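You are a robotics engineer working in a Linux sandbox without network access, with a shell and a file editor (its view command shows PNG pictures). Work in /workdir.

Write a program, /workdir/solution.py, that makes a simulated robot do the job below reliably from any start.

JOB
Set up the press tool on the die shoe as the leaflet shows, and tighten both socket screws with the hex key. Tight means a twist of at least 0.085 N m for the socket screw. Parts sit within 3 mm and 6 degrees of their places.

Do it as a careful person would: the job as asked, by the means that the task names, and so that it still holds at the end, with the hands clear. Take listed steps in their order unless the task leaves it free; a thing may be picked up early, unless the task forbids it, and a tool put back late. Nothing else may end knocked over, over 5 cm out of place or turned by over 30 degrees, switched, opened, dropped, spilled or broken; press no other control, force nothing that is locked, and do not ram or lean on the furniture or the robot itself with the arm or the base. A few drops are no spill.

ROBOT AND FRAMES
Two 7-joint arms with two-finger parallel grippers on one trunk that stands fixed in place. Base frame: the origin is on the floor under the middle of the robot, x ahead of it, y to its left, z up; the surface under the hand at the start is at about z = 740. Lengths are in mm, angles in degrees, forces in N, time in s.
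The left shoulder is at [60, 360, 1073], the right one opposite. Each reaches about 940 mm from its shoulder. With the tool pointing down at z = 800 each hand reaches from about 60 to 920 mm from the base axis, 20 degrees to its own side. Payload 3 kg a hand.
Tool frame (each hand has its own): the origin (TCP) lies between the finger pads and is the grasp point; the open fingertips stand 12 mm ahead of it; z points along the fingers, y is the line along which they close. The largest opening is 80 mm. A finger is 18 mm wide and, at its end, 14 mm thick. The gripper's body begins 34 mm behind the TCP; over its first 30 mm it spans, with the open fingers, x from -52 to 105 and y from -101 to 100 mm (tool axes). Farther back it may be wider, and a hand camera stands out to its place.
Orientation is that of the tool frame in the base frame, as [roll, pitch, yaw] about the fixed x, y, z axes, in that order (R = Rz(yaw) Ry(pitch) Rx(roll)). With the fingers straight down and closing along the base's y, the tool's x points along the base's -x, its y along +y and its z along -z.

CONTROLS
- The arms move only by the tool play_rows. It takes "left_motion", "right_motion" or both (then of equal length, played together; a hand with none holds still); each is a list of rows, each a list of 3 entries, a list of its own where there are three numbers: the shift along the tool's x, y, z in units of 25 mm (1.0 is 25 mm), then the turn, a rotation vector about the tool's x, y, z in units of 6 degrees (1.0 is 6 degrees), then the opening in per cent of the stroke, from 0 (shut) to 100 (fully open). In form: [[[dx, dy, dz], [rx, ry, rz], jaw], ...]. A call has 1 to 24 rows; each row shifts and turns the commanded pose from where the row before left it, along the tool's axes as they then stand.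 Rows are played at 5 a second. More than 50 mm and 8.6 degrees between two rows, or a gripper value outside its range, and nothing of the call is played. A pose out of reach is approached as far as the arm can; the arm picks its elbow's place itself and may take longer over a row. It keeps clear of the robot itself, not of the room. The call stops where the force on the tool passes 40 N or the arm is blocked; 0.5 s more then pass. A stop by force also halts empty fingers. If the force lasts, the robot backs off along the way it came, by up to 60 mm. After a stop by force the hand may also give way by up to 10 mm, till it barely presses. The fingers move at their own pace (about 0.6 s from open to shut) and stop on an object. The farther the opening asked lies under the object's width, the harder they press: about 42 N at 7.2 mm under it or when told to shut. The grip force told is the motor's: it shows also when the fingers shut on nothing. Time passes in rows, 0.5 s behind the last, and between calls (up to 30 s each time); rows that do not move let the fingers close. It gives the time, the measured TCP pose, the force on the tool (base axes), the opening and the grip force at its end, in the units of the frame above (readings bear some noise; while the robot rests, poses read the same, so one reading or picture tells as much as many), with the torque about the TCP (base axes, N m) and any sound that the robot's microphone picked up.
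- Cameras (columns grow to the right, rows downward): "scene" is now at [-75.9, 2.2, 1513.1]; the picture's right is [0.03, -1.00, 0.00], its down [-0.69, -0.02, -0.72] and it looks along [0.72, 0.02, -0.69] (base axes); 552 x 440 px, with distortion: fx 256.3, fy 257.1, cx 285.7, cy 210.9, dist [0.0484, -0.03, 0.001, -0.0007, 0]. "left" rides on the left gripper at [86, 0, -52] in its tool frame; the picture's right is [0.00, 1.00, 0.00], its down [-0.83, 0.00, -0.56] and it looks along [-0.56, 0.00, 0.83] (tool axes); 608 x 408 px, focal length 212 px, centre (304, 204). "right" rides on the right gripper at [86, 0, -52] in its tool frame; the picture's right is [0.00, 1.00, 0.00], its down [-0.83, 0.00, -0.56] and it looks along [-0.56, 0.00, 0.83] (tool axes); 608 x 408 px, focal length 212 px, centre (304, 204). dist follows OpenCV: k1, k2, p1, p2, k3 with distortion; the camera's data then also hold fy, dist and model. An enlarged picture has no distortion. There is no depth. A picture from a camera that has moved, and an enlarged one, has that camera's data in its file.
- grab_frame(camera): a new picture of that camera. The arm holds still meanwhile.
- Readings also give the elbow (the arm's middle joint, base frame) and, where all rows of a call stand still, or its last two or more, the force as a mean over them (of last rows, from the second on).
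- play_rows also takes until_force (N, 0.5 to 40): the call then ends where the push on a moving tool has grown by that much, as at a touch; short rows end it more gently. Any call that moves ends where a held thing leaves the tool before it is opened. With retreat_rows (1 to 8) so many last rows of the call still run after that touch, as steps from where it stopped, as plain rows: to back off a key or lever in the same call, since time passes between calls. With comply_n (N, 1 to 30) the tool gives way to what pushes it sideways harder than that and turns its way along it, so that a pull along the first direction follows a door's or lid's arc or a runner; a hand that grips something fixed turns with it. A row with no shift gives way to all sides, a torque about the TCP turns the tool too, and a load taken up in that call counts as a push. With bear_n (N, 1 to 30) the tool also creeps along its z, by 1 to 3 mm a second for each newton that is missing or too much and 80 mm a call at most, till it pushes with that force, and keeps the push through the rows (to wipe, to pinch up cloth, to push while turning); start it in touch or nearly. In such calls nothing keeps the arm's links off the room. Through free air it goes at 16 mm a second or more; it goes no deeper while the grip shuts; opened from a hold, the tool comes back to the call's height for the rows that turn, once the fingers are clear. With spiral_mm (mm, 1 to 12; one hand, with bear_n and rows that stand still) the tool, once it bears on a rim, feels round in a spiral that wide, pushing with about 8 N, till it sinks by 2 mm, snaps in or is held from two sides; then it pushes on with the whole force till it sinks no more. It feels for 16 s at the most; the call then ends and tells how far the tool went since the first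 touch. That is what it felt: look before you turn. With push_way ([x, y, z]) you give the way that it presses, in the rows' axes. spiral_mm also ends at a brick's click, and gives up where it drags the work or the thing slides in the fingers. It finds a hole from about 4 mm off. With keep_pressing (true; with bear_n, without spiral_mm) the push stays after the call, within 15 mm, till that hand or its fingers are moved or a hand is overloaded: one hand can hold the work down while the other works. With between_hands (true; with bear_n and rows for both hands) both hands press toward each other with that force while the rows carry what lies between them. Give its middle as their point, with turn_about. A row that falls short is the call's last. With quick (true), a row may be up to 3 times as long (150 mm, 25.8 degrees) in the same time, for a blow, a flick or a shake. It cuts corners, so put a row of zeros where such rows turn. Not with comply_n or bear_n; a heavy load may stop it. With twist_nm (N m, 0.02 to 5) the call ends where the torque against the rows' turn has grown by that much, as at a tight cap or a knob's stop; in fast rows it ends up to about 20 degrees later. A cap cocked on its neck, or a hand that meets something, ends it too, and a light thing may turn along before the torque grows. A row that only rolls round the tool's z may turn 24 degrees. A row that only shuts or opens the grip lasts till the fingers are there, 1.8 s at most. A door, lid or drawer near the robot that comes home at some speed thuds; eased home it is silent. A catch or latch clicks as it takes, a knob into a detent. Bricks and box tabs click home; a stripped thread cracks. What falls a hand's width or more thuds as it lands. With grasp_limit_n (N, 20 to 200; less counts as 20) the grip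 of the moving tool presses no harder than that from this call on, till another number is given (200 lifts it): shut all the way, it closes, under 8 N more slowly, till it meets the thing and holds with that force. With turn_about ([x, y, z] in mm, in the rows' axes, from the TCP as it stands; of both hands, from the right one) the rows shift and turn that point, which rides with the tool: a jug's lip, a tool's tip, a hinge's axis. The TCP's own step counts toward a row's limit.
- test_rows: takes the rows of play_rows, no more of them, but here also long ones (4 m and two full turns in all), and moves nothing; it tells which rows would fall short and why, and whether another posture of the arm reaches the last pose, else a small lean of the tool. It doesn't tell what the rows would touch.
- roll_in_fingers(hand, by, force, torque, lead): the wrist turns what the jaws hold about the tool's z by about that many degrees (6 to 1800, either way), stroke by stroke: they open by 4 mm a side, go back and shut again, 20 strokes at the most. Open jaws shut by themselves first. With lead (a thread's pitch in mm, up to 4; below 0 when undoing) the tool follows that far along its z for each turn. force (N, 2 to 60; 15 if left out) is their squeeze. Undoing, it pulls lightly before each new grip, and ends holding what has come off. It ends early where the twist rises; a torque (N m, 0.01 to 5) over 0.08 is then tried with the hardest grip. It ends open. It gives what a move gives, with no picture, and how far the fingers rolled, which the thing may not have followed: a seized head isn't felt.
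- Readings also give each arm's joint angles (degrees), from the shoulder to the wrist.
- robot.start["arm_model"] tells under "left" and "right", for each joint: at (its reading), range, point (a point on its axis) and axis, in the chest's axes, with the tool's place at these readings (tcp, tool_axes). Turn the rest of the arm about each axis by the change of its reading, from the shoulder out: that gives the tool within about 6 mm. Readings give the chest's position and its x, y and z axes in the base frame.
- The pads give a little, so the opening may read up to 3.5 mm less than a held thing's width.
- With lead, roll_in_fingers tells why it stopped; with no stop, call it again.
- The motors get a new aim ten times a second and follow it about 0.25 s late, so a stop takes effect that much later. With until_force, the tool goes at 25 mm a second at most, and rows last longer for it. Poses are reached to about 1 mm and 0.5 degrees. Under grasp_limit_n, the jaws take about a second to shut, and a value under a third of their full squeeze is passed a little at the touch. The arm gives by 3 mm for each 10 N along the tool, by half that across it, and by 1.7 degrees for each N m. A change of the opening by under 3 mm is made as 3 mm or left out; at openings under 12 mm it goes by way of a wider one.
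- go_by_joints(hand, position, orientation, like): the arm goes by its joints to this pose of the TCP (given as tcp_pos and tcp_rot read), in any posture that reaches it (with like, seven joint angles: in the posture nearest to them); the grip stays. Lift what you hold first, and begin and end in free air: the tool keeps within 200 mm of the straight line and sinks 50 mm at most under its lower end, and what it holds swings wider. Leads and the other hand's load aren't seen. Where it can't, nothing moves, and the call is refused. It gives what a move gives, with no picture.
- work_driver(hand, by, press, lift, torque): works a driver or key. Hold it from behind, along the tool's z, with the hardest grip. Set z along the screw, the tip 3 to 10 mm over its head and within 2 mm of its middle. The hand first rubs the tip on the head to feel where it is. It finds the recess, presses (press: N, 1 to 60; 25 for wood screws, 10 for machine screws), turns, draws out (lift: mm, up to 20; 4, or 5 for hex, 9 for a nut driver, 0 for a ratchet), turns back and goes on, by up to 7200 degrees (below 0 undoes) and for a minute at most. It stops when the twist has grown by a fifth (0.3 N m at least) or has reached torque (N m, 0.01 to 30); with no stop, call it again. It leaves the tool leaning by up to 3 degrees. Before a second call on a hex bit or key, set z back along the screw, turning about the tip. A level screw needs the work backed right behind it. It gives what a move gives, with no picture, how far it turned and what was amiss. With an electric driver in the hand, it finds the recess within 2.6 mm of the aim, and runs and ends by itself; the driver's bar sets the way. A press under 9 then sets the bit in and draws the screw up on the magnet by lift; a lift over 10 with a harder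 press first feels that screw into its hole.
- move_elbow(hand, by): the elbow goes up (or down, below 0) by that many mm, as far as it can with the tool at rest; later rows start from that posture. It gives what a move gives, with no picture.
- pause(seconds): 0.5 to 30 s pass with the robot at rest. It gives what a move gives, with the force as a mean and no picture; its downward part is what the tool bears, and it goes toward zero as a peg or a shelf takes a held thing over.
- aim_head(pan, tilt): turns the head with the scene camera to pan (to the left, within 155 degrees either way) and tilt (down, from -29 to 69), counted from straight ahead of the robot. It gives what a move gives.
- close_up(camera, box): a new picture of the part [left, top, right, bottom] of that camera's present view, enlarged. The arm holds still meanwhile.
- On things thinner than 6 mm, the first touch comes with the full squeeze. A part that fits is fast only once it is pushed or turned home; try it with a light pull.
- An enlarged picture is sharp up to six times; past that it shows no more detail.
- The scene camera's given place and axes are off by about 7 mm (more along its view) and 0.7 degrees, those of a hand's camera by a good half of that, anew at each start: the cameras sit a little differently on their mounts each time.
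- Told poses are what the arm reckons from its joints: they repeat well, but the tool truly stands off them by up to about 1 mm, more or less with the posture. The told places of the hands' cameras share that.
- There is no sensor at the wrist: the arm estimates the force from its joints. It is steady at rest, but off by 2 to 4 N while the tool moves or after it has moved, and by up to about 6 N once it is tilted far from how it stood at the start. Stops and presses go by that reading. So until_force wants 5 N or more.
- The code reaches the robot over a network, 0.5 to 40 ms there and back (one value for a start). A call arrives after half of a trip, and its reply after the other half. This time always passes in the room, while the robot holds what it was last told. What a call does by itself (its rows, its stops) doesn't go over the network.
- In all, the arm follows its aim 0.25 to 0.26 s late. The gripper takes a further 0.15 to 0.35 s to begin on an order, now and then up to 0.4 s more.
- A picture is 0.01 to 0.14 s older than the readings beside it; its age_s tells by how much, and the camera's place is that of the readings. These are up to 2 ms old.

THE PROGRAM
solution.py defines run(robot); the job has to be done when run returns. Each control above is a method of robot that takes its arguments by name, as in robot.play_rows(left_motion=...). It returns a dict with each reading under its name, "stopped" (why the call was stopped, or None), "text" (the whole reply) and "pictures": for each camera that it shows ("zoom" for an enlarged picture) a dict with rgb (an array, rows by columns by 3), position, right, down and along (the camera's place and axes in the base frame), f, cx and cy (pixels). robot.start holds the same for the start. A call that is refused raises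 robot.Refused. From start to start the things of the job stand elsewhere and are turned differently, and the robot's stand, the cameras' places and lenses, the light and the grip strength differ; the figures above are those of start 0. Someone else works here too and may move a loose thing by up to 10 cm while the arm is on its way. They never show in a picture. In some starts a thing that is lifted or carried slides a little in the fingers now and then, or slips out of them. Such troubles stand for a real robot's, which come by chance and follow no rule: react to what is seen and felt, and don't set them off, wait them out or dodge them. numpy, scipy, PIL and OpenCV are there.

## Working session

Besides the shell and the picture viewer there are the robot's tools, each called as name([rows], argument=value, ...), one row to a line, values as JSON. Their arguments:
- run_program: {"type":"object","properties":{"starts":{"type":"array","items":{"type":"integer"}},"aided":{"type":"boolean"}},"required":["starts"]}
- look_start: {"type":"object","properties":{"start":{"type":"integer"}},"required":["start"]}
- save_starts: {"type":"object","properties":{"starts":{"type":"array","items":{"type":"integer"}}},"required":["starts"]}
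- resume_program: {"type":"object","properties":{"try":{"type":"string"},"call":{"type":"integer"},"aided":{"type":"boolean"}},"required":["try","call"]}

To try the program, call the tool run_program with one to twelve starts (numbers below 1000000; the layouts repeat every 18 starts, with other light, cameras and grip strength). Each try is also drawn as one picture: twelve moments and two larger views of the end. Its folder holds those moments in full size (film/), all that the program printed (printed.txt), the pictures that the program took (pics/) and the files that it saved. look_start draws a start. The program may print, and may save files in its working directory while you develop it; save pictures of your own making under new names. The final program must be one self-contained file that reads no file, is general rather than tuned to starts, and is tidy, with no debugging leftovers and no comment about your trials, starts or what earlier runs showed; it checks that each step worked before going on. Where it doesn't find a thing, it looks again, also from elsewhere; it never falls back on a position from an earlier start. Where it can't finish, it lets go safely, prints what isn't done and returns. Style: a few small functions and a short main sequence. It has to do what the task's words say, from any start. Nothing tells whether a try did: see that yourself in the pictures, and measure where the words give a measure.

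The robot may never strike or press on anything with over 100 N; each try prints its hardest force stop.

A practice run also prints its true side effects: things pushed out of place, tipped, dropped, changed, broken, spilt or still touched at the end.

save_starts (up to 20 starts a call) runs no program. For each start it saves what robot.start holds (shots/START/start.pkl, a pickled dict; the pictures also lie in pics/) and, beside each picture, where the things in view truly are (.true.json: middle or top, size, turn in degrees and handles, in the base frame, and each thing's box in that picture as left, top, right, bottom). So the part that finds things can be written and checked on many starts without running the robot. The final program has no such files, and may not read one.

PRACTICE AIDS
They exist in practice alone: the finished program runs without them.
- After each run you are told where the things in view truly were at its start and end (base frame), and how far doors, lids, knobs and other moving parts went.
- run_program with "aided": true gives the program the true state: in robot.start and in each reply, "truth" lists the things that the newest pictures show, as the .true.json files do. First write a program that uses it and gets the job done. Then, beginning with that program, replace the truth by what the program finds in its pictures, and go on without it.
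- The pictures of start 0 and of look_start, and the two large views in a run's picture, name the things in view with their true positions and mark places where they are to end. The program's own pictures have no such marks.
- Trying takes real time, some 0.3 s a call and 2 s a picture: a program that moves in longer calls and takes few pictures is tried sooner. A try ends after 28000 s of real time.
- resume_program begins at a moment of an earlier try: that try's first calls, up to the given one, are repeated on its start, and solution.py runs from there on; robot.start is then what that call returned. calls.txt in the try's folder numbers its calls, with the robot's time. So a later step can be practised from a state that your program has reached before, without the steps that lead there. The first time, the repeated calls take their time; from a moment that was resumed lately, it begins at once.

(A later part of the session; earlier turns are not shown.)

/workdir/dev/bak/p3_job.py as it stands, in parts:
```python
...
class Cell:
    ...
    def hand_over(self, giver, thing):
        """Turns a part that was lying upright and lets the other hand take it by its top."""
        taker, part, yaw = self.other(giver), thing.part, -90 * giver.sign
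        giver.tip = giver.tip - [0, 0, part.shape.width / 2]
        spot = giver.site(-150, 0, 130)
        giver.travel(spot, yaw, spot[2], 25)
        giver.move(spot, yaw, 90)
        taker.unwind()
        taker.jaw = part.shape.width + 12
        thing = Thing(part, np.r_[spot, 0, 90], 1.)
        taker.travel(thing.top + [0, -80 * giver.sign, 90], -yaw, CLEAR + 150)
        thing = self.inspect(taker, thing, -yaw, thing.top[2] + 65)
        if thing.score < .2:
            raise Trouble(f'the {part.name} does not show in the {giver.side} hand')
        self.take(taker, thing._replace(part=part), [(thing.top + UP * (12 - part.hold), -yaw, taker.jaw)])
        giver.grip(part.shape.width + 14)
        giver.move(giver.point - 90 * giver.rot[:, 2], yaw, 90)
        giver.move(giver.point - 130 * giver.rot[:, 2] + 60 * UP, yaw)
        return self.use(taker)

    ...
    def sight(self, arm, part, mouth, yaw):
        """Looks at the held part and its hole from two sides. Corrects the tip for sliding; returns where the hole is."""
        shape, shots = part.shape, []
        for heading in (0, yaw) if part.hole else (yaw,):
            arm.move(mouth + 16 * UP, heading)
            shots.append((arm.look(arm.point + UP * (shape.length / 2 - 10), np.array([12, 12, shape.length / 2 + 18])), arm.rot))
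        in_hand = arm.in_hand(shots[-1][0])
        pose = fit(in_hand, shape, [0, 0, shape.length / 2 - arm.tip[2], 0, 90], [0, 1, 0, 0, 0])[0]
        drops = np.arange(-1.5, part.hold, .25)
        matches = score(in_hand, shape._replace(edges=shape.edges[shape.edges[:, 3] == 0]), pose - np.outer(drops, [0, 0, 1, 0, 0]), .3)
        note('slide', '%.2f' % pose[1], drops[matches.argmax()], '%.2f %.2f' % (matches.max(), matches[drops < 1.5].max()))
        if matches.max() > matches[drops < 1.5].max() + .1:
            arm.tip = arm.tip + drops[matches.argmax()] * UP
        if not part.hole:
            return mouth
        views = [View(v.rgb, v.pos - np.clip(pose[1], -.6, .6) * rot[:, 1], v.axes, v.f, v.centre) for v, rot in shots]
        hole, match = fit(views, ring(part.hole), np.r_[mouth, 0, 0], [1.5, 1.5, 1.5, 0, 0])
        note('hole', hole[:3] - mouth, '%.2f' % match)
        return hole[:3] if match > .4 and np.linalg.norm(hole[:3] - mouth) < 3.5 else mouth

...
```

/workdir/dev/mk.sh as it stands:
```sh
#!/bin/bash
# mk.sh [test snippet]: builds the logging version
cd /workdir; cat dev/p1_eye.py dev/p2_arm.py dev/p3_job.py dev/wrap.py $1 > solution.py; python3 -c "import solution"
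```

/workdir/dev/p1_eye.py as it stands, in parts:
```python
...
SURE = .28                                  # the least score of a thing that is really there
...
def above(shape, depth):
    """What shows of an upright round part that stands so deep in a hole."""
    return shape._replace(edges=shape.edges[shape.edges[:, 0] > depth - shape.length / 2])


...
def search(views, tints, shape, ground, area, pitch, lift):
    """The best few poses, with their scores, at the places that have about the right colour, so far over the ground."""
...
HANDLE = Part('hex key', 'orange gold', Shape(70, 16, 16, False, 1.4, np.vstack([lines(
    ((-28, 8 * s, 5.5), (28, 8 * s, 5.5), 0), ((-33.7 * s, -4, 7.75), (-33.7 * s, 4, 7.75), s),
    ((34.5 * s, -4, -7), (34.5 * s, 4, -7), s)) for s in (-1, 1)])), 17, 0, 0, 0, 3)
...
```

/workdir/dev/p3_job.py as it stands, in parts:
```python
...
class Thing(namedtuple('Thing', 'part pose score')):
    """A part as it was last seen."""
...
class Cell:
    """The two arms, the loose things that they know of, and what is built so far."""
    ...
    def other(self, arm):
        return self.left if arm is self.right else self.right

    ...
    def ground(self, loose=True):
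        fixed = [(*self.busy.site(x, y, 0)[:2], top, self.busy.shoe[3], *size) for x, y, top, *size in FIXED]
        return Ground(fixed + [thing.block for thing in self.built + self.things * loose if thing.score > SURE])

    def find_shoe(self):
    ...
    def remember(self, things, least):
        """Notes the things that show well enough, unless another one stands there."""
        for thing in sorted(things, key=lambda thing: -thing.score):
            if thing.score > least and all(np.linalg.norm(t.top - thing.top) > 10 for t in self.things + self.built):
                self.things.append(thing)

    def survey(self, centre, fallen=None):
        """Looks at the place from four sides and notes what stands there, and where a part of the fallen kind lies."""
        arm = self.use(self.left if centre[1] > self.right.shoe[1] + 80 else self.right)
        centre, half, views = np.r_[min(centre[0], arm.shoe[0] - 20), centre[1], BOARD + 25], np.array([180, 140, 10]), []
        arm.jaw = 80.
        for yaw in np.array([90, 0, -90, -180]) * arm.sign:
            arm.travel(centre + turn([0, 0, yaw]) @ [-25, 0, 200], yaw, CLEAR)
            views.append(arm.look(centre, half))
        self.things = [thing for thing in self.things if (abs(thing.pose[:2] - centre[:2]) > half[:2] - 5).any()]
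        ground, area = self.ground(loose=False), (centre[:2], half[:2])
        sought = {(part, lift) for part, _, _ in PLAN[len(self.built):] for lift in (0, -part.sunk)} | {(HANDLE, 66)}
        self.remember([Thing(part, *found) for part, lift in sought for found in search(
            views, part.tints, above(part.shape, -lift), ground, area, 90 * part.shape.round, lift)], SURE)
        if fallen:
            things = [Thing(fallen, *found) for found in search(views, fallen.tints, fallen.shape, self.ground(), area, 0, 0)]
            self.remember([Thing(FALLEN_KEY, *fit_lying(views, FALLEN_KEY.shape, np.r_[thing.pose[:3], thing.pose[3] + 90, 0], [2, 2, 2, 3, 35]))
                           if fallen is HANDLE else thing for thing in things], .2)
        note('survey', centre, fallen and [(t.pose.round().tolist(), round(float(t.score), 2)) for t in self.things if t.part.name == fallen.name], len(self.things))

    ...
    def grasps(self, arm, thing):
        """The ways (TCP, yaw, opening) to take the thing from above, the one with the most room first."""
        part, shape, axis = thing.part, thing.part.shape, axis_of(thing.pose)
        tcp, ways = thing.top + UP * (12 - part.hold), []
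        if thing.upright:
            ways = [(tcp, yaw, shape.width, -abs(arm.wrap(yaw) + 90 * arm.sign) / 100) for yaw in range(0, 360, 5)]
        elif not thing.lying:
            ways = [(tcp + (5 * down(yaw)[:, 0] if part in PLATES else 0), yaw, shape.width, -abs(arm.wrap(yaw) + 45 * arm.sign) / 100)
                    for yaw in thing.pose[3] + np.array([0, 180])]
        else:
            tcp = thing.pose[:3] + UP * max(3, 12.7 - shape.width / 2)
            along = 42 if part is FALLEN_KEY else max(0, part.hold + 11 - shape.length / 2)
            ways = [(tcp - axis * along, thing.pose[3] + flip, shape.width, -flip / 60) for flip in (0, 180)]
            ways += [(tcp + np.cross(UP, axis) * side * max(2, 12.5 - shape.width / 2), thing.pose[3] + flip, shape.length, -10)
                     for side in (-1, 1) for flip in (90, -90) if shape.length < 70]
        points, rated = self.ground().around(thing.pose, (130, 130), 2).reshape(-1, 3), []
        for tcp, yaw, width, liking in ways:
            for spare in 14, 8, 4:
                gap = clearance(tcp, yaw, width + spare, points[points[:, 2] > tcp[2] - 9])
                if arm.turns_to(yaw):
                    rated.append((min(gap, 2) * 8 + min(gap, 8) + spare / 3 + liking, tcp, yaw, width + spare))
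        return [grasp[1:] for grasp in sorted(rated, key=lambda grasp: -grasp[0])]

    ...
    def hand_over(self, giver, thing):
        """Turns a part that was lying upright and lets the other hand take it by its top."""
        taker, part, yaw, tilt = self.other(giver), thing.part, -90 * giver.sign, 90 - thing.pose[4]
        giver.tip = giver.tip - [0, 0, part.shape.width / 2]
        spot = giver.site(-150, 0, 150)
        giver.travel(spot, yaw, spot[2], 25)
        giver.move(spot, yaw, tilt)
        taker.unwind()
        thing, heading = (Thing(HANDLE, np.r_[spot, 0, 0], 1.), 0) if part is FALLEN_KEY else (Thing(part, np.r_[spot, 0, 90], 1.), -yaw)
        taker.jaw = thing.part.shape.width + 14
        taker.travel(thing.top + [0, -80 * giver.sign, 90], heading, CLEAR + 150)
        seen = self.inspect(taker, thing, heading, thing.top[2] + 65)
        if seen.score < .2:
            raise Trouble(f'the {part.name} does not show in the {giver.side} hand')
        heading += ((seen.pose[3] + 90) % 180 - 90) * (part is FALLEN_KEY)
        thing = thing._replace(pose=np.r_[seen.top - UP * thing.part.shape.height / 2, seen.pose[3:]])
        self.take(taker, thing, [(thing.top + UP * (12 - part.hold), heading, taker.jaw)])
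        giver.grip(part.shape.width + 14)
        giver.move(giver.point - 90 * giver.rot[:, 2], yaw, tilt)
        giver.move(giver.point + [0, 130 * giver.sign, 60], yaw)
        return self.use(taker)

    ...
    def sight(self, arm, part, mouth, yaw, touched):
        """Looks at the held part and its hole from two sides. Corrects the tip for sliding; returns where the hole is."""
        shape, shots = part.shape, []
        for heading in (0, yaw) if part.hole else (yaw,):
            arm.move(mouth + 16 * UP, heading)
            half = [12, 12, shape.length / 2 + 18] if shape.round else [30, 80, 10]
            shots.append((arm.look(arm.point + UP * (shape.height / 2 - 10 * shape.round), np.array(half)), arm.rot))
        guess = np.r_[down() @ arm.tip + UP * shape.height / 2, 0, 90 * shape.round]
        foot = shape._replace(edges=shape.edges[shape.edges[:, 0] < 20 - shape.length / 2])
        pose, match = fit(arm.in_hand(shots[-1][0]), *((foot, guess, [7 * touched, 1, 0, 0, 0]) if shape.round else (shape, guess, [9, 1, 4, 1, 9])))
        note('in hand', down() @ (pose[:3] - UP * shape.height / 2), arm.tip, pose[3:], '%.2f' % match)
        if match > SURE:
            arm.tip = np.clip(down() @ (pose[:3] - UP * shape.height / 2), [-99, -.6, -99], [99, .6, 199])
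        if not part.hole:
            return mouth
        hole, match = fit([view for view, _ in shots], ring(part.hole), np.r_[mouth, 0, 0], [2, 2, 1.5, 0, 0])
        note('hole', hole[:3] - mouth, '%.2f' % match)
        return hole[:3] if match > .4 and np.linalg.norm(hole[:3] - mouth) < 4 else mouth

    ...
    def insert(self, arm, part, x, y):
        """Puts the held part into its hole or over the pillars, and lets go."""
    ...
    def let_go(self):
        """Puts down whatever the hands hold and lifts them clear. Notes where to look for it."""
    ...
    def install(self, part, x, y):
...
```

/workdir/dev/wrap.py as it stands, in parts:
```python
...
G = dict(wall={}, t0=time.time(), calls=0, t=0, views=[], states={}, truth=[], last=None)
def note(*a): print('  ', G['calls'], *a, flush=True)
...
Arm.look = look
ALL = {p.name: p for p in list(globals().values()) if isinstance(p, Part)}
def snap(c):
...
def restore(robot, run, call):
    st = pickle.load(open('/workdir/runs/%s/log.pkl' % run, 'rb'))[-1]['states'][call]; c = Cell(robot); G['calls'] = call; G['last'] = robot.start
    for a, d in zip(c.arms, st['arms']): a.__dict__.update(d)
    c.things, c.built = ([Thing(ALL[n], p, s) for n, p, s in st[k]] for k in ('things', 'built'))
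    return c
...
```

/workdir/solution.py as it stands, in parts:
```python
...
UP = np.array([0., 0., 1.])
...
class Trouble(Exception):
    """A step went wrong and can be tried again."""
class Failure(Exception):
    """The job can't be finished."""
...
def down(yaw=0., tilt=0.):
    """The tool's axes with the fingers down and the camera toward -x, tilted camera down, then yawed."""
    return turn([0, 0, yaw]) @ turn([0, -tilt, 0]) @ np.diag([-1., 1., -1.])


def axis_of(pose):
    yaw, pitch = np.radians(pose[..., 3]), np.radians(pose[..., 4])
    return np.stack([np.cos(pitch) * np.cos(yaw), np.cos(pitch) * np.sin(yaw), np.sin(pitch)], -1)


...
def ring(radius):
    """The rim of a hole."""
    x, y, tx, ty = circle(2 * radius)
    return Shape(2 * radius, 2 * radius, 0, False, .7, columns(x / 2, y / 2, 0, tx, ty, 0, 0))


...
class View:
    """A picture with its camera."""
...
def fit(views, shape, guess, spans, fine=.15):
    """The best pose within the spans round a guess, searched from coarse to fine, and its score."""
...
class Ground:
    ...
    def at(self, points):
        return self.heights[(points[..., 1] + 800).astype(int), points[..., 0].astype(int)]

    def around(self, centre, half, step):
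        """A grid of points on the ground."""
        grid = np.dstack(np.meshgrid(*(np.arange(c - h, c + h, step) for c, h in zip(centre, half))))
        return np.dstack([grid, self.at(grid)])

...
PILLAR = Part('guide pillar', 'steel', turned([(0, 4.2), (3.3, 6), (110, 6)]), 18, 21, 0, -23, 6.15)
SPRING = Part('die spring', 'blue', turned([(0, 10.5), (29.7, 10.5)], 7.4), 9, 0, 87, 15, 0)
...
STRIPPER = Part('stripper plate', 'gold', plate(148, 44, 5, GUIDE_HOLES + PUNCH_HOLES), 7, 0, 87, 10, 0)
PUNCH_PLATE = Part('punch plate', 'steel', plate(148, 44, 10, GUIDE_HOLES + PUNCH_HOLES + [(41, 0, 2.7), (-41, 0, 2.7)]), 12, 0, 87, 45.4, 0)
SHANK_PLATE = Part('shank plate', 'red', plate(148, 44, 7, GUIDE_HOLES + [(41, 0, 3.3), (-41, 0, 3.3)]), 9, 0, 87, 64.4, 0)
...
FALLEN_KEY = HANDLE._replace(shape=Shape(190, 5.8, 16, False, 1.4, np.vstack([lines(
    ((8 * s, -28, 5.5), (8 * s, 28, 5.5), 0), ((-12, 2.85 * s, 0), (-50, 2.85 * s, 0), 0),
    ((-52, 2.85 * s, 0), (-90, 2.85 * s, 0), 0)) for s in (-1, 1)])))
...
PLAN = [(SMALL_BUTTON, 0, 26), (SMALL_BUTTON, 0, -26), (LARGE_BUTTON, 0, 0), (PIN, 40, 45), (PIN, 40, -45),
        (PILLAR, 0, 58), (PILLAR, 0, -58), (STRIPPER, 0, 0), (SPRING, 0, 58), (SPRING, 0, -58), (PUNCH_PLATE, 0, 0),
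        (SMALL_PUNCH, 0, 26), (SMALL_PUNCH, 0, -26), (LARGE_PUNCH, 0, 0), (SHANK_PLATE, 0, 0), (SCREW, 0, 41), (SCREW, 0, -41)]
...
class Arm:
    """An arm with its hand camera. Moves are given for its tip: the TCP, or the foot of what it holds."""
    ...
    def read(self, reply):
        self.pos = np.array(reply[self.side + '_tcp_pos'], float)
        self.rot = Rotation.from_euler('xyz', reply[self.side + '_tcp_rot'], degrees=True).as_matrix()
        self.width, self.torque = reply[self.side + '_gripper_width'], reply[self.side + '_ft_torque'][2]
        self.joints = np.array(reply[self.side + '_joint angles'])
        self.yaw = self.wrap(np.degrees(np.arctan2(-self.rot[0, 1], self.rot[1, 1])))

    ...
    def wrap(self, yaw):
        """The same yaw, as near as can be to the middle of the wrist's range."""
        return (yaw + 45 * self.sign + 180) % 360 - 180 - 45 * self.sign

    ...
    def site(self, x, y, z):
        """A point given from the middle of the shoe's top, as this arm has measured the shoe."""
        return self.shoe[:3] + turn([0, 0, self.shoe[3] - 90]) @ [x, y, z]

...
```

```bash
cd /workdir && python3 - <<'E'
p='/workdir/dev/p3_job.py'; s=open(p).read()
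def rep(a,b):
    global s
    assert s.count(a)==1,(s.count(a),a); s=s.replace(a,b)
rep("""            arm.tip = np.clip(down() @ (pose[:3] - UP * shape.height / 2), [-99, -.6, -99], [99, .6, 199])
""","""            arm.tip = down() @ (pose[:3] - UP * shape.height / 2) * [1, 0, 1]
""")
rep("""        hole, match = fit([view for view, _ in shots], ring(""","""        views = [View(v.rgb, v.pos - np.clip(pose[1], -.6, .6) * rot[:, 1], v.axes, v.f, v.centre) for v, rot in shots]
        hole, match = fit(views, ring(""")
rep("""        tcp, ways = thing.top + UP * (12 - part.hold), []
""","""        tcp, ground = thing.top + UP * (12 - part.hold), self.ground()
""")
rep("""            tcp = thing.pose[:3] + UP * max(3, 12.7 - shape.width / 2)
            along = 42 if part is FALLEN_KEY else max(0, part.hold + 11 - shape.length / 2)
            ways = [(tcp - axis * along, thing.pose[3] + flip, shape.width, -flip / 60) for flip in (0, 180)]
            ways += [(tcp + np.cross(UP, axis) * side""","""            back = axis * (42 if part is FALLEN_KEY else max(0, part.hold + 11 - shape.length / 2))
            tcp = thing.pose[:3] - back
            tcp[2] = np.clip(ground.at(tcp) + 12.7, tcp[2] + 3, tcp[2] + 9)
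            ways = [(tcp, thing.pose[3] + flip, shape.width, -flip / 60) for flip in (0, 180)]
            ways += [(tcp + back + np.cross(UP, axis) * side""")
rep("points, rated = self.ground().around(","points, rated = ground.around(")
rep("""        taker, part, yaw, tilt = self.other(giver), thing.part, -90 * giver.sign, 90 - thing.pose[4]
""","""        taker, part, yaw = self.other(giver), thing.part, -90 * giver.sign
        tilt = np.degrees(np.arccos(-axis_of(thing.pose) @ giver.rot[:, 2]))
""")
rep("giver.site(-150, 0, 150)","giver.site(-150, 0, 160)")
open(p,'w').write(s)
p='/workdir/dev/wrap.py'; s=open(p).read()
rep("for p in list(globals().values()) if isinstance(p, Part)}","for p in list(globals().values())[::-1] if isinstance(p, Part)}")
open(p,'w').write(s)
E
cat > dev/h1.py <<'E'
# ==== drop harness
import zlib
D = dict(left=0, n=None, rng=None, cap=10**9, name='')
_take, _play, _survey = Cell.take, Arm.play, Cell.survey
def take(c, arm, thing, grasps):
    _take(c, arm, thing, grasps)
    if D['left'] and D['n'] is None and not thing.lying: D['n'] = int(D['rng'].integers(3, 22))
def play(s, rows, **o):
    if G['calls'] > D['cap']: D['cap'] = 10**9; raise Failure('HARNESS cap')
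    if s.held and D['n'] is not None and not o:
        if len(rows) > D['n']:
            k, D['n'] = D['n'], None; D['left'] -= 1
            rows = (rows + [(0 * UP, 0 * UP)] * 3)[:k + 3]
            rows = [[list(np.divide(a, 25)), list(np.divide(b, 6)), 0 if i < k else min(100, (s.held + 12) / .8)] for i, (a, b) in enumerate(rows)][-24:]
            s.read(s.robot.play_rows(**{s.side + '_motion': rows})); note('DROP', s.point)
            s.held, s.tip = 0., np.zeros(3); raise Trouble('HARNESS drop')
        D['n'] -= len(rows)
    if not s.held: D['n'] = None
    return _play(s, rows, **o)
def survey(c, centre, fallen=None):
    n = len(G['views']); _survey(c, centre, fallen)
    if fallen: note('TRUTH', {(*t['centre'], t['yaw'], t['tilt']) for v in G['views'][n:] for t in v['truth'] if t['name'] == fallen.name})
Cell.take, Arm.play, Cell.survey = take, play, survey
def steps(c, drops, last=17):
    D['rng'] = np.random.default_rng(zlib.crc32(c.right.shoe.tobytes()) + SEED)
    for step in PLAN[len(c.built):last]:
        D['left'] = drops(step[0]); D['cap'] = G['calls'] + 60 + 130 * D['left']
        try: c.install(*step)
        except (Failure, Trouble) as e:
            print('FAILED', step[0].name, e); D['cap'] = 10**9; c.let_go(); c.lost = None
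            if step[0] in (PILLAR, SPRING, PUNCH_PLATE, SHANK_PLATE): return
            c.built.append(Thing(step[0], np.array([0, 0, 0, 0, 90.]), 0))
SEED = 0
E
cat dev/h1.py - > dev/t17.py <<'E'
def job(robot):
    c = Cell(robot); c.find_shoe(); steps(c, lambda p: 1)
E
bash dev/mk.sh dev/t17.py
cat > /tmp/o.py <<'E'
import sys; sys.path.insert(0,'/workdir'); sys.path.insert(0,'/workdir/dev')
import solution as S, lg, time, numpy as np
from solution import *
class R: 
    start={f'{s}_{k}':v for s in('left','right') for k,v in dict(tcp_pos=[600,0,1000],tcp_rot=[180,0,180],gripper_width=80,ft_torque=[0,0,0]).items()}|{'left_joint angles':[0]*7,'right_joint angles':[0]*7}
def offline(run,call,first,fallen,centre):
    V,_=lg.log(run); c=restore(R,run,call); it=iter(V[first:first+4])
    Arm.travel=lambda *a:None; Cell.use=lambda c,a:a
    Arm.look=lambda s,*a:(lambda v:View(v.rgb,v.pos,v.axes,v.f,v.centre))(next(it))
    t=time.time(); S._survey(c,np.array(centre),fallen); print('time',time.time()-t)
    return c,V
if __name__=='__main__':
    c,V=offline('036_start3',32,11,None,[700,-265,0])
    for t in c.things: print(t.part.name,t.pose,'%.2f'%t.score)
    c,V=offline('036_start2',276,73,STRIPPER,[703,266,0])
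    for t in c.things: print(t.part.name,t.pose,'%.2f'%t.score)
    t=[t for t in c.things if t.part is STRIPPER][0]; c.things.remove(t) if 0 else None; c.things=[u for u in c.things if u is not t]
    t0=time.time(); print(c.grasps(c.left,t)[:3],time.time()-t0)
E
python3 /tmp/o.py
```

```text
   32 survey [ 700. -265.  791.] None 18
time 5.7834601402282715
die spring [ 705.74 -267.67  780.35    0.     90.  ] 0.68
die spring [ 778.31 -289.82  779.61    0.     90.  ] 0.65
hex key [ 816.37 -362.69  840.21  361.03    2.24] 0.62
guide pillar [ 817.19 -252.87  799.83    0.     90.  ] 0.51
gauge pin [ 739.08 -307.95  763.      0.     90.  ] 0.49
large die button [ 621.86 -315.48  777.55    0.     90.  ] 0.48
gauge pin [ 739.08 -363.29  762.28    0.     90.  ] 0.47
guide pillar [ 817.26 -307.92  799.79    0.     90.  ] 0.46
gauge pin [ 661.01 -363.17  762.83    0.     90.  ] 0.46
small die button [ 727.97 -194.96  777.27    0.     90.  ] 0.46
gauge pin [ 582.57 -363.14  763.28    0.     90.  ] 0.44
small punch [ 660.61 -252.53  769.8     0.     90.  ] 0.43
small die button [ 767.05 -229.96  777.17    0.     90.  ] 0.43
guide pillar [ 817.14 -252.86  816.67    0.     90.  ] 0.42
large punch [ 660.77 -307.83  770.01    0.     90.  ] 0.42
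small punch [ 660.77 -197.88  770.54    0.     90.  ] 0.41
guide pillar [ 817.26 -307.77  817.7     0.     90.  ] 0.37
hex key [ 837.4  -389.24  838.51   94.76    6.75] 0.29
   276 survey [703. 266. 791.] [([732.0, 256.0, 760.0, 90.0, -1.0], 0.56)] 11
time 10.234241485595703
die spring [ 701.61 -228.31  781.42    0.     90.  ] 0.70
die spring [ 697.26 -156.87  781.47    0.     90.  ] 0.68
hex key [ 816.63 -312.59  839.6   180.3     0.  ] 0.67
socket screw [ 738.83 -257.34  765.74    0.     90.  ] 0.49
socket screw [ 738.86 -312.27  765.86    0.     90.  ] 0.47
large punch [ 660.7  -257.69  770.25    0.     90.  ] 0.44
small punch [ 660.82 -202.24  770.77    0.     90.  ] 0.41
small punch [ 661.01 -147.64  771.68    0.     90.  ] 0.38
punch plate [617.47 260.79 767.22  89.94   0.13] 0.72
shank plate [787.56 260.75 765.6   90.06   0.03] 0.72
stripper plate [732.27 256.   760.43  89.6   -0.7 ] 0.56
[(array([732.3 , 261.  , 767.93]), np.float64(269.5983477591775), 48), (array([732.23, 251.  , 767.93]), np.float64(89.59834775917749), 48), (array([732.3 , 261.  , 767.93]), np.float64(269.5983477591775), 52)] 0.003155231475830078
```

```bash
cd /workdir && python3 - <<'E'
p='/workdir/dev/p3_job.py'; s=open(p).read()
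def rep(a,b):
    global s
    assert s.count(a)==1,(s.count(a),a); s=s.replace(a,b)
rep("""            if thing.score > least and all(np.linalg.norm(t.top - thing.top) > 10 for t in self.things + self.built):
""","""            gaps = [np.linalg.norm((t.top - thing.top) * [1, 1, not thing.upright]) for t in self.things + self.built]
            if thing.score > least and min(gaps, default=99) > 10:
""")
rep("""        sought = {(part, lift) for part, _, _ in PLAN[len(self.built):] for lift in (0, -part.sunk)} | {(HANDLE, 66)}
        self.remember([Thing(part, *found) for part, lift in sought for found in search(
            views, part.tints, above(part.shape, -lift), ground, area, 90 * part.shape.round, lift)], SURE)
        if fallen:
            things = [Thing(fallen, *found) for found in search(views, fallen.tints, fallen.shape, self.ground(), area, 0, 0)]
""","""        lifts = {part: -part.sunk for part, _, _ in PLAN[len(self.built):]} | {HANDLE: 66}
        self.remember([Thing(part, *found) for part, lift in lifts.items() for found in search(
            views, part.tints, above(part.shape, -lift), ground, area, 90 * part.shape.round, lift)], SURE)
        if fallen:
            things = [Thing(fallen, *found) for pitch in {0, 90 * fallen.shape.round}
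                      for found in search(views, fallen.tints, fallen.shape, self.ground(), area, pitch, 0)]
""")
open(p,'w').write(s)
E
bash dev/mk.sh dev/t17.py; python3 /tmp/o.py | head -20
```

```text
   32 survey [ 700. -265.  791.] None 16
time 4.717079401016235
die spring [ 705.74 -267.67  780.35    0.     90.  ] 0.68
die spring [ 778.31 -289.82  779.61    0.     90.  ] 0.65
hex key [ 816.37 -362.69  840.21  361.03    2.24] 0.62
guide pillar [ 817.19 -252.87  799.83    0.     90.  ] 0.51
gauge pin [ 739.08 -307.95  763.      0.     90.  ] 0.49
large die button [ 621.86 -315.48  777.55    0.     90.  ] 0.48
gauge pin [ 739.08 -363.29  762.28    0.     90.  ] 0.47
guide pillar [ 817.26 -307.92  799.79    0.     90.  ] 0.46
gauge pin [ 661.01 -363.17  762.83    0.     90.  ] 0.46
small die button [ 727.97 -194.96  777.27    0.     90.  ] 0.46
gauge pin [ 582.57 -363.14  763.28    0.     90.  ] 0.44
small punch [ 660.61 -252.53  769.8     0.     90.  ] 0.43
small die button [ 767.05 -229.96  777.17    0.     90.  ] 0.43
large punch [ 660.77 -307.83  770.01    0.     90.  ] 0.42
small punch [ 660.77 -197.88  770.54    0.     90.  ] 0.41
hex key [ 837.4  -389.24  838.51   94.76    6.75] 0.29
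   276 survey [703. 266. 791.] [([732.0, 256.0, 760.0, 90.0, -1.0], 0.56)] 11
time 9.398604393005371
```

run_program(starts=[3,4], aided=true)

```text
start 3: the program ran to its end; ended at 1810 s after 802 calls; force stops 0; side effects: none; picture: runs/038_start3/film.png
truly, at the start (base frame, mm): large die button middle [622.0, -315.0, 778.0], turned -25.0 degrees; large punch middle [661.0, -308.0, 771.0], turned -90.0 degrees; small die button middle [728.0, -195.0, 778.0], turned -3.0 degrees; small punch middle [661.0, -198.0, 771.0], turned -90.0 degrees; small die button middle [767.0, -230.0, 778.0], turned -115.0 degrees; small punch middle [661.0, -253.0, 771.0], turned -90.0 degrees; guide pillar middle [817.0, -253.0, 800.0], turned -90.0 degrees; gauge pin middle [583.0, -363.0, 764.0], turned -90.0 degrees; die spring middle [706.0, -268.0, 781.0], turned 18.0 degrees; guide pillar middle [817.0, -308.0, 800.0], turned -90.0 degrees; gauge pin middle [661.0, -363.0, 764.0], turned -90.0 degrees; die spring middle [778.0, -290.0, 781.0], turned -177.0 degrees; stripper plate middle [703.0, 210.0, 764.0], turned -90.0 degrees; punch plate middle [618.0, 210.0, 767.0], turned -90.0 degrees; shank plate middle [788.0, 210.0, 778.0], turned -90.0 degrees; socket screw middle [739.0, -308.0, 766.0], turned -90.0 degrees
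truly, at the end (base frame, mm): large die button middle [679.0, 2.0, 751.0], turned 75.0 degrees; large punch middle [661.0, -308.0, 771.0], turned -90.0 degrees; small die button middle [737.0, -27.0, 772.0], turned 61.0 degrees; small punch middle [661.0, -198.0, 771.0], turned -90.0 degrees; small die button middle [738.0, -4.0, 766.0], turned 155.0 degrees; small punch middle [661.0, -253.0, 771.0], turned -90.0 degrees; guide pillar middle [737.0, -81.0, 816.0], turned -32.0 degrees; gauge pin middle [778.0, 15.0, 773.0], turned -55.0 degrees; die spring middle [706.0, -268.0, 781.0], turned 18.0 degrees; guide pillar middle [738.0, 28.0, 800.0], turned -91.0 degrees; gauge pin middle [734.0, -150.0, 744.0], turned 148.0 degrees; die spring middle [778.0, -290.0, 781.0], turned -177.0 degrees; stripper plate middle [703.0, 210.0, 764.0], turned -90.0 degrees; punch plate middle [618.0, 210.0, 767.0], turned -90.0 degrees; shank plate middle [788.0, 210.0, 778.0], turned -90.0 degrees; socket screw middle [739.0, -308.0, 766.0], turned -90.0 degrees
small die button: HARNESS drop; looking again
FAILED small die button the small die button is not in sight
large die button: HARNESS drop; looking again
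FAILED large die button the large die button is not in sight
gauge pin: HARNESS drop; looking again
gauge pin: HARNESS drop; looking again
gauge pin: the fingers meet something beside the gauge pin; looking again
FAILED gauge pin HARNESS cap
guide pillar: HARNESS drop; looking again
guide pillar: the right arm did not get to [913. -56. 882.]; looking again
guide pillar: the left arm did not get to [897.  49. 883.]; looking again
guide pillar: the right arm did not get to [948. -60. 882.]; looking again
FAILED guide pillar the right arm did not get to [923. -82. 902.]
END 802 1809.5 {'play_rows': 980, 'close_up': 137} 1602

start 4: the program ran to its end; ended at 1455 s after 660 calls; force stops 2, the hardest at 40 N; side effects: none; picture: runs/038_start4/film.png
truly, at the start (base frame, mm): large die button middle [443.0, -333.0, 778.0], turned -13.0 degrees; large punch middle [511.0, -358.0, 771.0], turned -90.0 degrees; small die button middle [584.0, -241.0, 778.0], turned 180.0 degrees; small punch middle [511.0, -248.0, 771.0], turned -90.0 degrees; small die button middle [550.0, -386.0, 778.0], turned -50.0 degrees; small punch middle [511.0, -303.0, 771.0], turned -90.0 degrees; guide pillar middle [667.0, -303.0, 800.0], turned -90.0 degrees; gauge pin middle [433.0, -413.0, 764.0], turned -90.0 degrees; die spring middle [630.0, -267.0, 781.0], turned 94.0 degrees; guide pillar middle [667.0, -358.0, 800.0], turned -90.0 degrees; gauge pin middle [511.0, -413.0, 764.0], turned -90.0 degrees; die spring middle [621.0, -361.0, 781.0], turned 95.0 degrees; stripper plate middle [553.0, 160.0, 764.0], turned -90.0 degrees; punch plate middle [468.0, 160.0, 767.0], turned -90.0 degrees; shank plate middle [638.0, 160.0, 778.0], turned -90.0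 degrees; socket screw middle [589.0, -358.0, 766.0], turned -90.0 degrees
truly, at the end (base frame, mm): large die button middle [588.0, -80.0, 766.0], turned -134.0 degrees; large punch middle [511.0, -358.0, 771.0], turned -90.0 degrees; small die button middle [588.0, -54.0, 766.0], turned 62.0 degrees; small punch middle [511.0, -248.0, 771.0], turned -92.0 degrees; small die button middle [588.0, -106.0, 766.0], turned 65.0 degrees; small punch middle [511.0, -303.0, 771.0], turned -90.0 degrees; guide pillar middle [588.0, -22.0, 800.0], turned -90.0 degrees; gauge pin middle [628.0, -125.0, 773.0], turned -89.0 degrees; die spring middle [630.0, -267.0, 781.0], turned 94.0 degrees; guide pillar middle [867.0, -513.0, 746.0], turned -48.0 degrees; gauge pin middle [628.0, -35.0, 773.0], turned -89.0 degrees; die spring middle [621.0, -361.0, 781.0], turned 95.0 degrees; stripper plate middle [553.0, 160.0, 764.0], turned -90.0 degrees; punch plate middle [468.0, 160.0, 767.0], turned -90.0 degrees; shank plate middle [638.0, 160.0, 778.0], turned -90.0 degrees; socket screw middle [589.0, -358.0, 766.0], turned -90.0 degrees
small die button: HARNESS drop; looking again
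small die button: HARNESS drop; looking again
large die button: HARNESS drop; looking again
gauge pin: HARNESS drop; looking again
gauge pin: HARNESS drop; looking again
guide pillar: HARNESS drop; looking again
guide pillar: the left arm did not get to [783. 148. 882.]; looking again
FAILED guide pillar the guide pillar is not in sight
END 660 1455.0 {'play_rows': 905, 'close_up': 114, 'go_by_joints': 5} 1404
```

```bash
cd /workdir && grep -v " q \| TRUE in" runs/038_start3/log.txt | sed 's/np.float64//g' | cut -c1-260 | head -150
```

```text
   3 shoe [737.63 -30.56 768.    89.91   0.  ] 0.464059553806137
   16 cal left [  3.52   2.69   1.22  -0.6   -0.12  -0.24 738.19 -29.48 768.    90.14] 0.05630077817821866
   31 cal right [ -4.24  -1.08   4.96  -0.11   0.14  -0.04 737.84 -29.86 768.    89.94] 0.118535208338027
== 31 t 51.6 ('small die button', 0, 26)
   42 survey [ 699.61 -264.82  791.  ] None 16
   47 inspect [ 728.09 -195.    778.23    0.     90.  ] [('small die button', [728.2, -195.7, 778.4, 0.0, 90.0], 0.63)]
   47 grasp right [ 728.24 -195.67  794.86] 90 31.0
   49 short -0.2
   53 DROP [737.3  -30.9  814.06]
small die button: HARNESS drop; looking again
   59 placed [-3.41  0.37 -4.69  0.    0.  ] 0.25
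   67 survey [717.84 -30.9  791.  ] [([767.0, -230.0, 778.0, 0.0, 90.0], 0.43)] 18
   67 TRUTH {(737.0, -27.0, 772.0, 61.0, 129), (767.0, -230.0, 778.0, -115.0, 0)}
   72 inspect [ 766.76 -230.12  778.36    0.     90.  ] [('small die button', [766.5, -229.9, 777.6, 0.0, 90.0], 0.63)]
   72 grasp right [ 766.5  -229.91  794.11] 180 31.0
   74 short -0.1
   83 in hand [ 0.   -0.24 28.49] [-0.   -0.   28.49] [ 0. 90.] 0.40
   83 hole [-0.4   0.09 -0.15] 0.67
   87 tap [0. 0.] [ 0.53  0.27 -4.04]
   89 end [ 0.33  0.32 -7.04] 7.8
   96 placed [-0.37 -0.03  7.69  0.    0.  ] 0.65
   101 press [ 0.2   0.19 -8.29]
   108 placed [-0.8  -0.16  0.89  0.    0.  ] 0.51
== 108 t 197.0 ('small die button', 0, -26)
   116 survey [ 699.61 -264.82  791.  ] None 16
   125 survey [ 699.61 -264.82  791.  ] [] 16
   125 TRUTH {(737.0, -27.0, 772.0, 61.0, 129), (738.0, -4.0, 766.0, 155.0, 1)}
   134 survey [699.84 -29.82 791.  ] [([731.0, -19.0, 773.0, 0.0, 90.0], 0.29)] 17
   134 TRUTH {(737.0, -27.0, 772.0, 61.0, 129), (738.0, -4.0, 766.0, 155.0, 1)}
   139 inspect [731.47 -18.55 772.8    0.    90.  ] [('small die button', [732.1, -15.4, 768.1, 0.0, 90.0], 0.0)]
   150 survey [700.08 210.18 791.  ] [] 23
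   150 TRUTH {(737.0, -27.0, 772.0, 61.0, 129), (738.0, -4.0, 766.0, 155.0, 1)}
   159 survey [ 557.71 -159.68  791.  ] [] 23
   159 TRUTH {(737.0, -27.0, 772.0, 61.0, 129), (738.0, -4.0, 766.0, 155.0, 1)}
   170 survey [557.97 100.32 791.  ] [([727.0, -12.0, 789.0, 302.0, -41.0], 0.37), ([733.0, -36.0, 774.0, 81.0, 7.0], 0.22)] 25
   170 TRUTH {(737.0, -27.0, 772.0, 61.0, 129), (738.0, -4.0, 766.0, 155.0, 1)}
   178 inspect [726.63 -11.83 788.95 301.72 -40.57] [('small die button', [726.0, -14.0, 789.2, 295.4, -27.9], 0.11)]
   184 inspect [732.99 -36.38 774.28  81.48   7.06] [('small die button', [729.0, -35.6, 773.2, 88.6, -14.3], 0.1)]
   194 survey [ 557.45 -419.68  791.  ] [] 23
   194 TRUTH {(737.0, -27.0, 772.0, 61.0, 129), (738.0, -4.0, 766.0, 155.0, 1)}
FAILED small die button the small die button is not in sight
== 194 t 451.2 ('large die button', 0, 0)
   199 inspect [ 622.22 -315.46  778.91    0.     90.  ] [('large die button', [622.1, -315.5, 778.5, 0.0, 90.0], 0.64)]
   199 grasp right [ 622.08 -315.51  794.98] 50 36
   201 short -0.3
   205 DROP [728.5  -51.36 813.98]
large die button: HARNESS drop; looking again
   211 placed [-0.9   5.01 -3.97  0.    0.  ] 0.11
   219 survey [717.84 -51.3  791.  ] [] 21
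   219 TRUTH {(679.0, 2.0, 751.0, 75.0, 90)}
   228 survey [ 699.61 -264.82  791.  ] None 21
   237 survey [ 699.61 -264.82  791.  ] [([877.0, -269.0, 751.0, 91.0, 1.0], 0.27)] 23
   237 TRUTH {(679.0, 2.0, 751.0, 75.0, 90)}
   242 inspect [ 876.89 -269.14  751.15   90.88    1.05] [('large die button', [872.3, -267.7, 752.2, 101.4, -13.8], 0.03)]
   254 survey [699.84 -29.82 791.  ] [] 24
   254 TRUTH {(679.0, 2.0, 751.0, 75.0, 90)}
   264 survey [700.08 210.18 791.  ] [([786.0, 208.0, 786.0, 56.0, -3.0], 0.29)] 25
   264 TRUTH {(679.0, 2.0, 751.0, 75.0, 90)}
   269 inspect [786.39 207.72 786.14  56.16  -3.5 ] [('large die button', [788.1, 208.0, 784.6, 62.1, 0.7], 0.21)]
   279 survey [ 557.71 -159.68  791.  ] [] 24
   279 TRUTH {(679.0, 2.0, 751.0, 75.0, 90)}
   289 survey [557.97 100.32 791.  ] [([735.0, -28.0, 777.0, 123.0, 23.0], 0.3), ([680.0, 4.0, 751.0, 0.0, 90.0], 0.22)] 25
   289 TRUTH {(679.0, 2.0, 751.0, 75.0, 90)}
   297 inspect [735.43 -28.47 776.84 123.29  22.57] [('large die button', [740.3, -28.2, 774.9, 298.9, -40.6], 0.23)]
   305 inspect [680.11   4.17 750.55   0.    90.  ] [('large die button', [681.1, 10.1, 753.5, 0.0, 90.0], 0.18)]
   316 survey [ 557.45 -419.68  791.  ] [] 23
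   316 TRUTH {(679.0, 2.0, 751.0, 75.0, 90)}
FAILED large die button the large die button is not in sight
== 316 t 812.0 ('gauge pin', 40, 45)
   322 inspect [ 738.63 -308.23  764.35    0.     90.  ] [('gauge pin', [737.7, -308.4, 765.5, 0.0, 90.0], 0.25), ('socket screw', [738.1, -307.6, 766.2, 0.0, 90.0], 0.38)]
   328 inspect [ 738.48 -363.33  763.8     0.     90.  ] [('gauge pin', [738.8, -364.0, 764.6, 0.0, 90.0], 0.28), ('socket screw', [738.3, -363.2, 766.4, 0.0, 90.0], 0.45)]
   334 inspect [ 582.95 -363.05  763.81    0.     90.  ] [('gauge pin', [583.0, -362.4, 763.5, 0.0, 90.0], 0.55), ('socket screw', [583.9, -362.6, 766.0, 0.0, 90.0], 0.21)]
   334 grasp right [ 583.01 -362.43  782.51] 90 22
   336 short 0.2
   340 DROP [ 628.95 -273.03  808.51]
gauge pin: HARNESS drop; looking again
   346 placed [-0.78 -0.21 -0.88  0.    0.  ] 0.08
   354 survey [ 629.  -272.9  791. ] [([619.0, 236.0, 756.0, 0.0, 90.0], 0.41), ([618.0, 184.0, 756.0, 0.0, 90.0], 0.39), ([661.0, -363.0, 764.0, 0.0, 90.0], 0.49), ([623.0, -286.0, 770.0, 244.0, -2.0], 0.42)] 23
   354 TRUTH {(624.0, -286.0, 770.0, -27.0, 90), (661.0, -363.0, 764.0, -90.0, 0)}
   361 inspect [ 623.34 -286.45  769.83  243.99   -1.77] [('gauge pin', [623.9, -286.8, 769.1, 241.4, 2.3], 0.37)]
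   361 grasp right [ 616.45 -282.75  778.06] 151.42840162620706 52
   365 short 0.3
   372 set down [603.01 -29.42 739.28]
   382 survey [603.01 -29.42 791.  ] [([619.0, 236.0, 756.0, 0.0, 90.0], 0.41), ([618.0, 184.0, 756.0, 0.0, 90.0], 0.39), ([661.0, -363.0, 764.0, 0.0, 90.0], 0.49), ([603.0, -30.0, 744.0, 1.0, 0.0], 0.45)] 23
   382 TRUTH {(603.0, -29.0, 744.0, 91.0, 90), (661.0, -363.0, 764.0, -90.0, 0)}
   388 inspect [603.38 -29.59 744.41   0.94   0.14] [('gauge pin', [603.2, -29.4, 743.3, 180.9, 2.0], 0.47)]
   388 grasp right [607.15 -29.33 752.16] 180.91768209208817 22
   393 short -0.2
   403 inspect [587.84 -29.71 928.     0.    90.  ] [('gauge pin', [588.4, -29.9, 929.1, 0.0, 90.0], 0.41), ('socket screw', [589.0, -27.7, 933.7, 0.0, 90.0], 0.17)]
   403 grasp left [588.39 -29.93 948.06] -90.0 22
   405 short 0.5
   415 in hand [ 0.    0.4  38.04] [-0.    0.   38.04] [ 0. 90.] 0.37
   415 hole [-0.28 -0.14 -0.01] 0.70
   418 tap [0. 0.] [-0.2   0.29 -0.33]
   423 in hand [-2.83  0.21 37.71] [ 0.    0.   37.71] [ 0. 90.] 0.80
   423 hole [-0.07 -0.25 -0.23] 0.73
   426 tap [0. 0.] [0.33 0.74 0.42]
   429 tap [1. 0.] [0.63 1.14 0.42]
   432 tap [-1.  0.] [-0.14 -1.39 -9.87]
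   433 end [ -0.    -1.26 -13.79] 1.0
   439 placed [-0.03 -0.41 -0.15  0.    0.  ] 0.56
== 439 t 1061.5 ('gauge pin', 40, -45)
   447 inspect [ 660.55 -363.15  763.66    0.     90.  ] [('gauge pin', [661.0, -362.7, 763.5, 0.0, 90.0], 0.55), ('socket screw', [661.8, -363.0, 767.4, 0.0, 90.0], 0.21)]
   447 grasp right [ 660.96 -362.66  782.48] 90 22
   449 short -0.3
   453 DROP [ 752.84 -136.42  807.58]
gauge pin: HARNESS drop; looking again
   459 placed [-0.81 -0.25 -0.57  0.    0.  ] 0.09
   467 survey [ 717.84 -136.3   791.  ] [([619.0, 236.0, 756.0, 0.0, 90.0], 0.41), ([618.0, 184.0, 756.0, 0.0, 90.0], 0.39), ([733.0, -151.0, 745.0, 239.0, -1.0], 0.25), ([719.0, -136.0, 745.0, 0.0, -1.0], 0.21)] 24
   467 TRUTH {(734.0, -150.0, 744.0, 148.0, 90), (778.0, 15.0, 773.0, -55.0, 0)}
   473 inspect [618.51 235.89 756.12   0.    90.  ] [('gauge pin', [617.6, 235.3, 755.1, 0.0, 90.0], 0.22), ('socket screw', [618.0, 237.5, 754.7, 0.0, 90.0], 0.13)]
   479 inspect [617.69 184.01 755.71   0.    90.  ] [('gauge pin', [617.7, 183.5, 755.0, 0.0, 90.0], 0.19), ('socket screw', [617.1, 183.9, 757.6, 0.0, 90.0], 0.12)]
   485 inspect [ 733.34 -150.83  744.96  238.96   -1.21] [('gauge pin', [733.8, -149.2, 745.0, 416.6, -5.7], 0.29)]
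   485 grasp right [ 731.62 -152.48  752.7 ] 416.574554028617 12
   487 short 25.0
   488 grasp right [ 726.76 -144.5   752.31] 326.574554028617 52
   491 short 27.5
   492 grasp right [ 740.88 -153.82  752.31] 326.574554028617 52
   494 short 27.5
   495 grasp right [ 726.76 -144.5   752.31] 326.574554028617 42
   497 short 27.4
   498 drag [-0.01  1.    0.  ]
gauge pin: the fingers meet something beside the gauge pin; looking again
   509 placed [-0.59 -0.04 -1.49  0.    0.  ] 0.09
   517 survey [ 717.84 -120.8   791.  ] [([733.0, -152.0, 745.0, 238.0, -5.0], 0.28), ([742.0, -19.0, 774.0, 105.0, 31.0], 0.2)] 22
   517 TRUTH {(734.0, -150.0, 744.0, 148.0, 90), (778.0, 15.0, 773.0, -55.0, 0)}
   522 inspect [ 732.88 -151.76  745.41  238.45   -5.23] [('gauge pin', [735.1, -148.4, 742.1, 417.8, -3.0], 0.27)]
   529 inspect [741.71 -19.21 773.67 105.05  31.04] [('gauge pin', [742.4, -19.1, 772.7, 285.7, -22.0], 0.2)]
   540 survey [ 699.61 -264.82  791.  ] None 19
   546 inspect [ 738.87 -308.18  764.12    0.     90.  ] [('gauge pin', [738.4, -309.0, 763.5, 0.0, 90.0], 0.26), ('socket screw', [738.8, -308.1, 765.4, 0.0, 90.0], 0.52)]
   553 inspect [ 738.45 -363.28  764.      0.     90.  ] [('gauge pin', [738.7, -362.4, 761.8, 0.0, 90.0], 0.33), ('socket screw', [739.0, -362.8, 765.6, 0.0, 90.0], 0.45)]
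   563 survey [ 699.61 -264.82  791.  ] [([739.0, -308.0, 765.0, 0.0, 90.0], 0.5), ([738.0, -363.0, 763.0, 0.0, 90.0], 0.47), ([737.0, -149.0, 754.0, 68.0, -35.0], 0.25), ([825.0, -374.0, 780.0, 0.0, 90.0], 0.21)] 21
   563 TRUTH {(734.0, -150.0, 744.0, 148.0, 90), (778.0, 15.0, 773.0, -55.0, 0)}
   569 inspect [ 738.52 -308.17  764.53    0.     90.  ] [('gauge pin', [741.7, -309.0, 759.8, 0.0, 90.0], 0.26), ('socket screw', [738.5, -308.0, 765.8, 0.0, 90.0], 0.48)]
   576 inspect [ 738.38 -363.4   763.09    0.     90.  ] [('gauge pin', [738.6, -362.3, 761.7, 0.0, 90.0], 0.33), ('socket screw', [738.9, -362.5, 765.7, 0.0, 90.0], 0.49)]
   582 inspect [ 737.04 -149.02  753.57   68.39  -35.02] [('gauge pin', [736.0, -148.2, 751.0, 64.6, -29.2], 0.23)]
   588 inspect [ 824.52 -374.47  779.95    0.     90.  ] [('gauge pin', [819.5, -372.5, 780.5, 0.0, 90.0], 0.2), ('socket screw', [820.4, -372.6, 780.6, 0.0, 90.0], 0.12)]
   598 survey [699.84 -29.82 791.  ] [([846.0, 36.0, 827.0, 73.0, -7.0], 0.26), ([732.0, -152.0, 747.0, 239.0, -12.0], 0.25)] 21
   598 TRUTH {(734.0, -150.0, 744.0, 148.0, 90), (778.0, 15.0, 773.0, -55.0, 0)}
   604 inspect [845.52  35.57 827.13  72.96  -6.65] [('gauge pin', [842.8, 37.4, 828.7, 248.1, 11.9], 0.11)]
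   613 inspect [ 732.42 -151.76  747.18  239.06  -11.74] [('gauge pin', [732.1, -152.3, 743.5, 240.5, -7.3], 0.18)]
   623 survey [700.08 210.18 791.  ] [([618.0, 184.0, 756.0, 0.0, 90.0], 0.4), ([619.0, 236.0, 756.0, 0.0, 90.0], 0.4), ([720.0, 77.0, 742.0, 180.0, 0.0], 0.2)] 21
   623 TRUTH {(734.0, -150.0, 744.0, 148.0, 90), (778.0, 15.0, 773.0, -55.0, 0)}
   630 inspect [618.33 184.29 755.89   0.    90.  ] [('gauge pin', [617.7, 184.5, 753.7, 0.0, 90.0], 0.2), ('socket screw', [618.3, 184.0, 756.5, 0.0, 90.0], 0.12)]
FAILED gauge pin HARNESS cap
== 631 t 1433.8 ('guide pillar', 0, 58)
   636 inspect [ 816.59 -253.21  800.82    0.     90.  ] [('guide pillar', [817.0, -252.6, 799.8, 0.0, 90.0], 0.58)]
   636 grasp right [ 816.99 -252.64  848.84] 90 26
   638 short -0.4
   642 DROP [ 795.11 -171.47  807.96]
```

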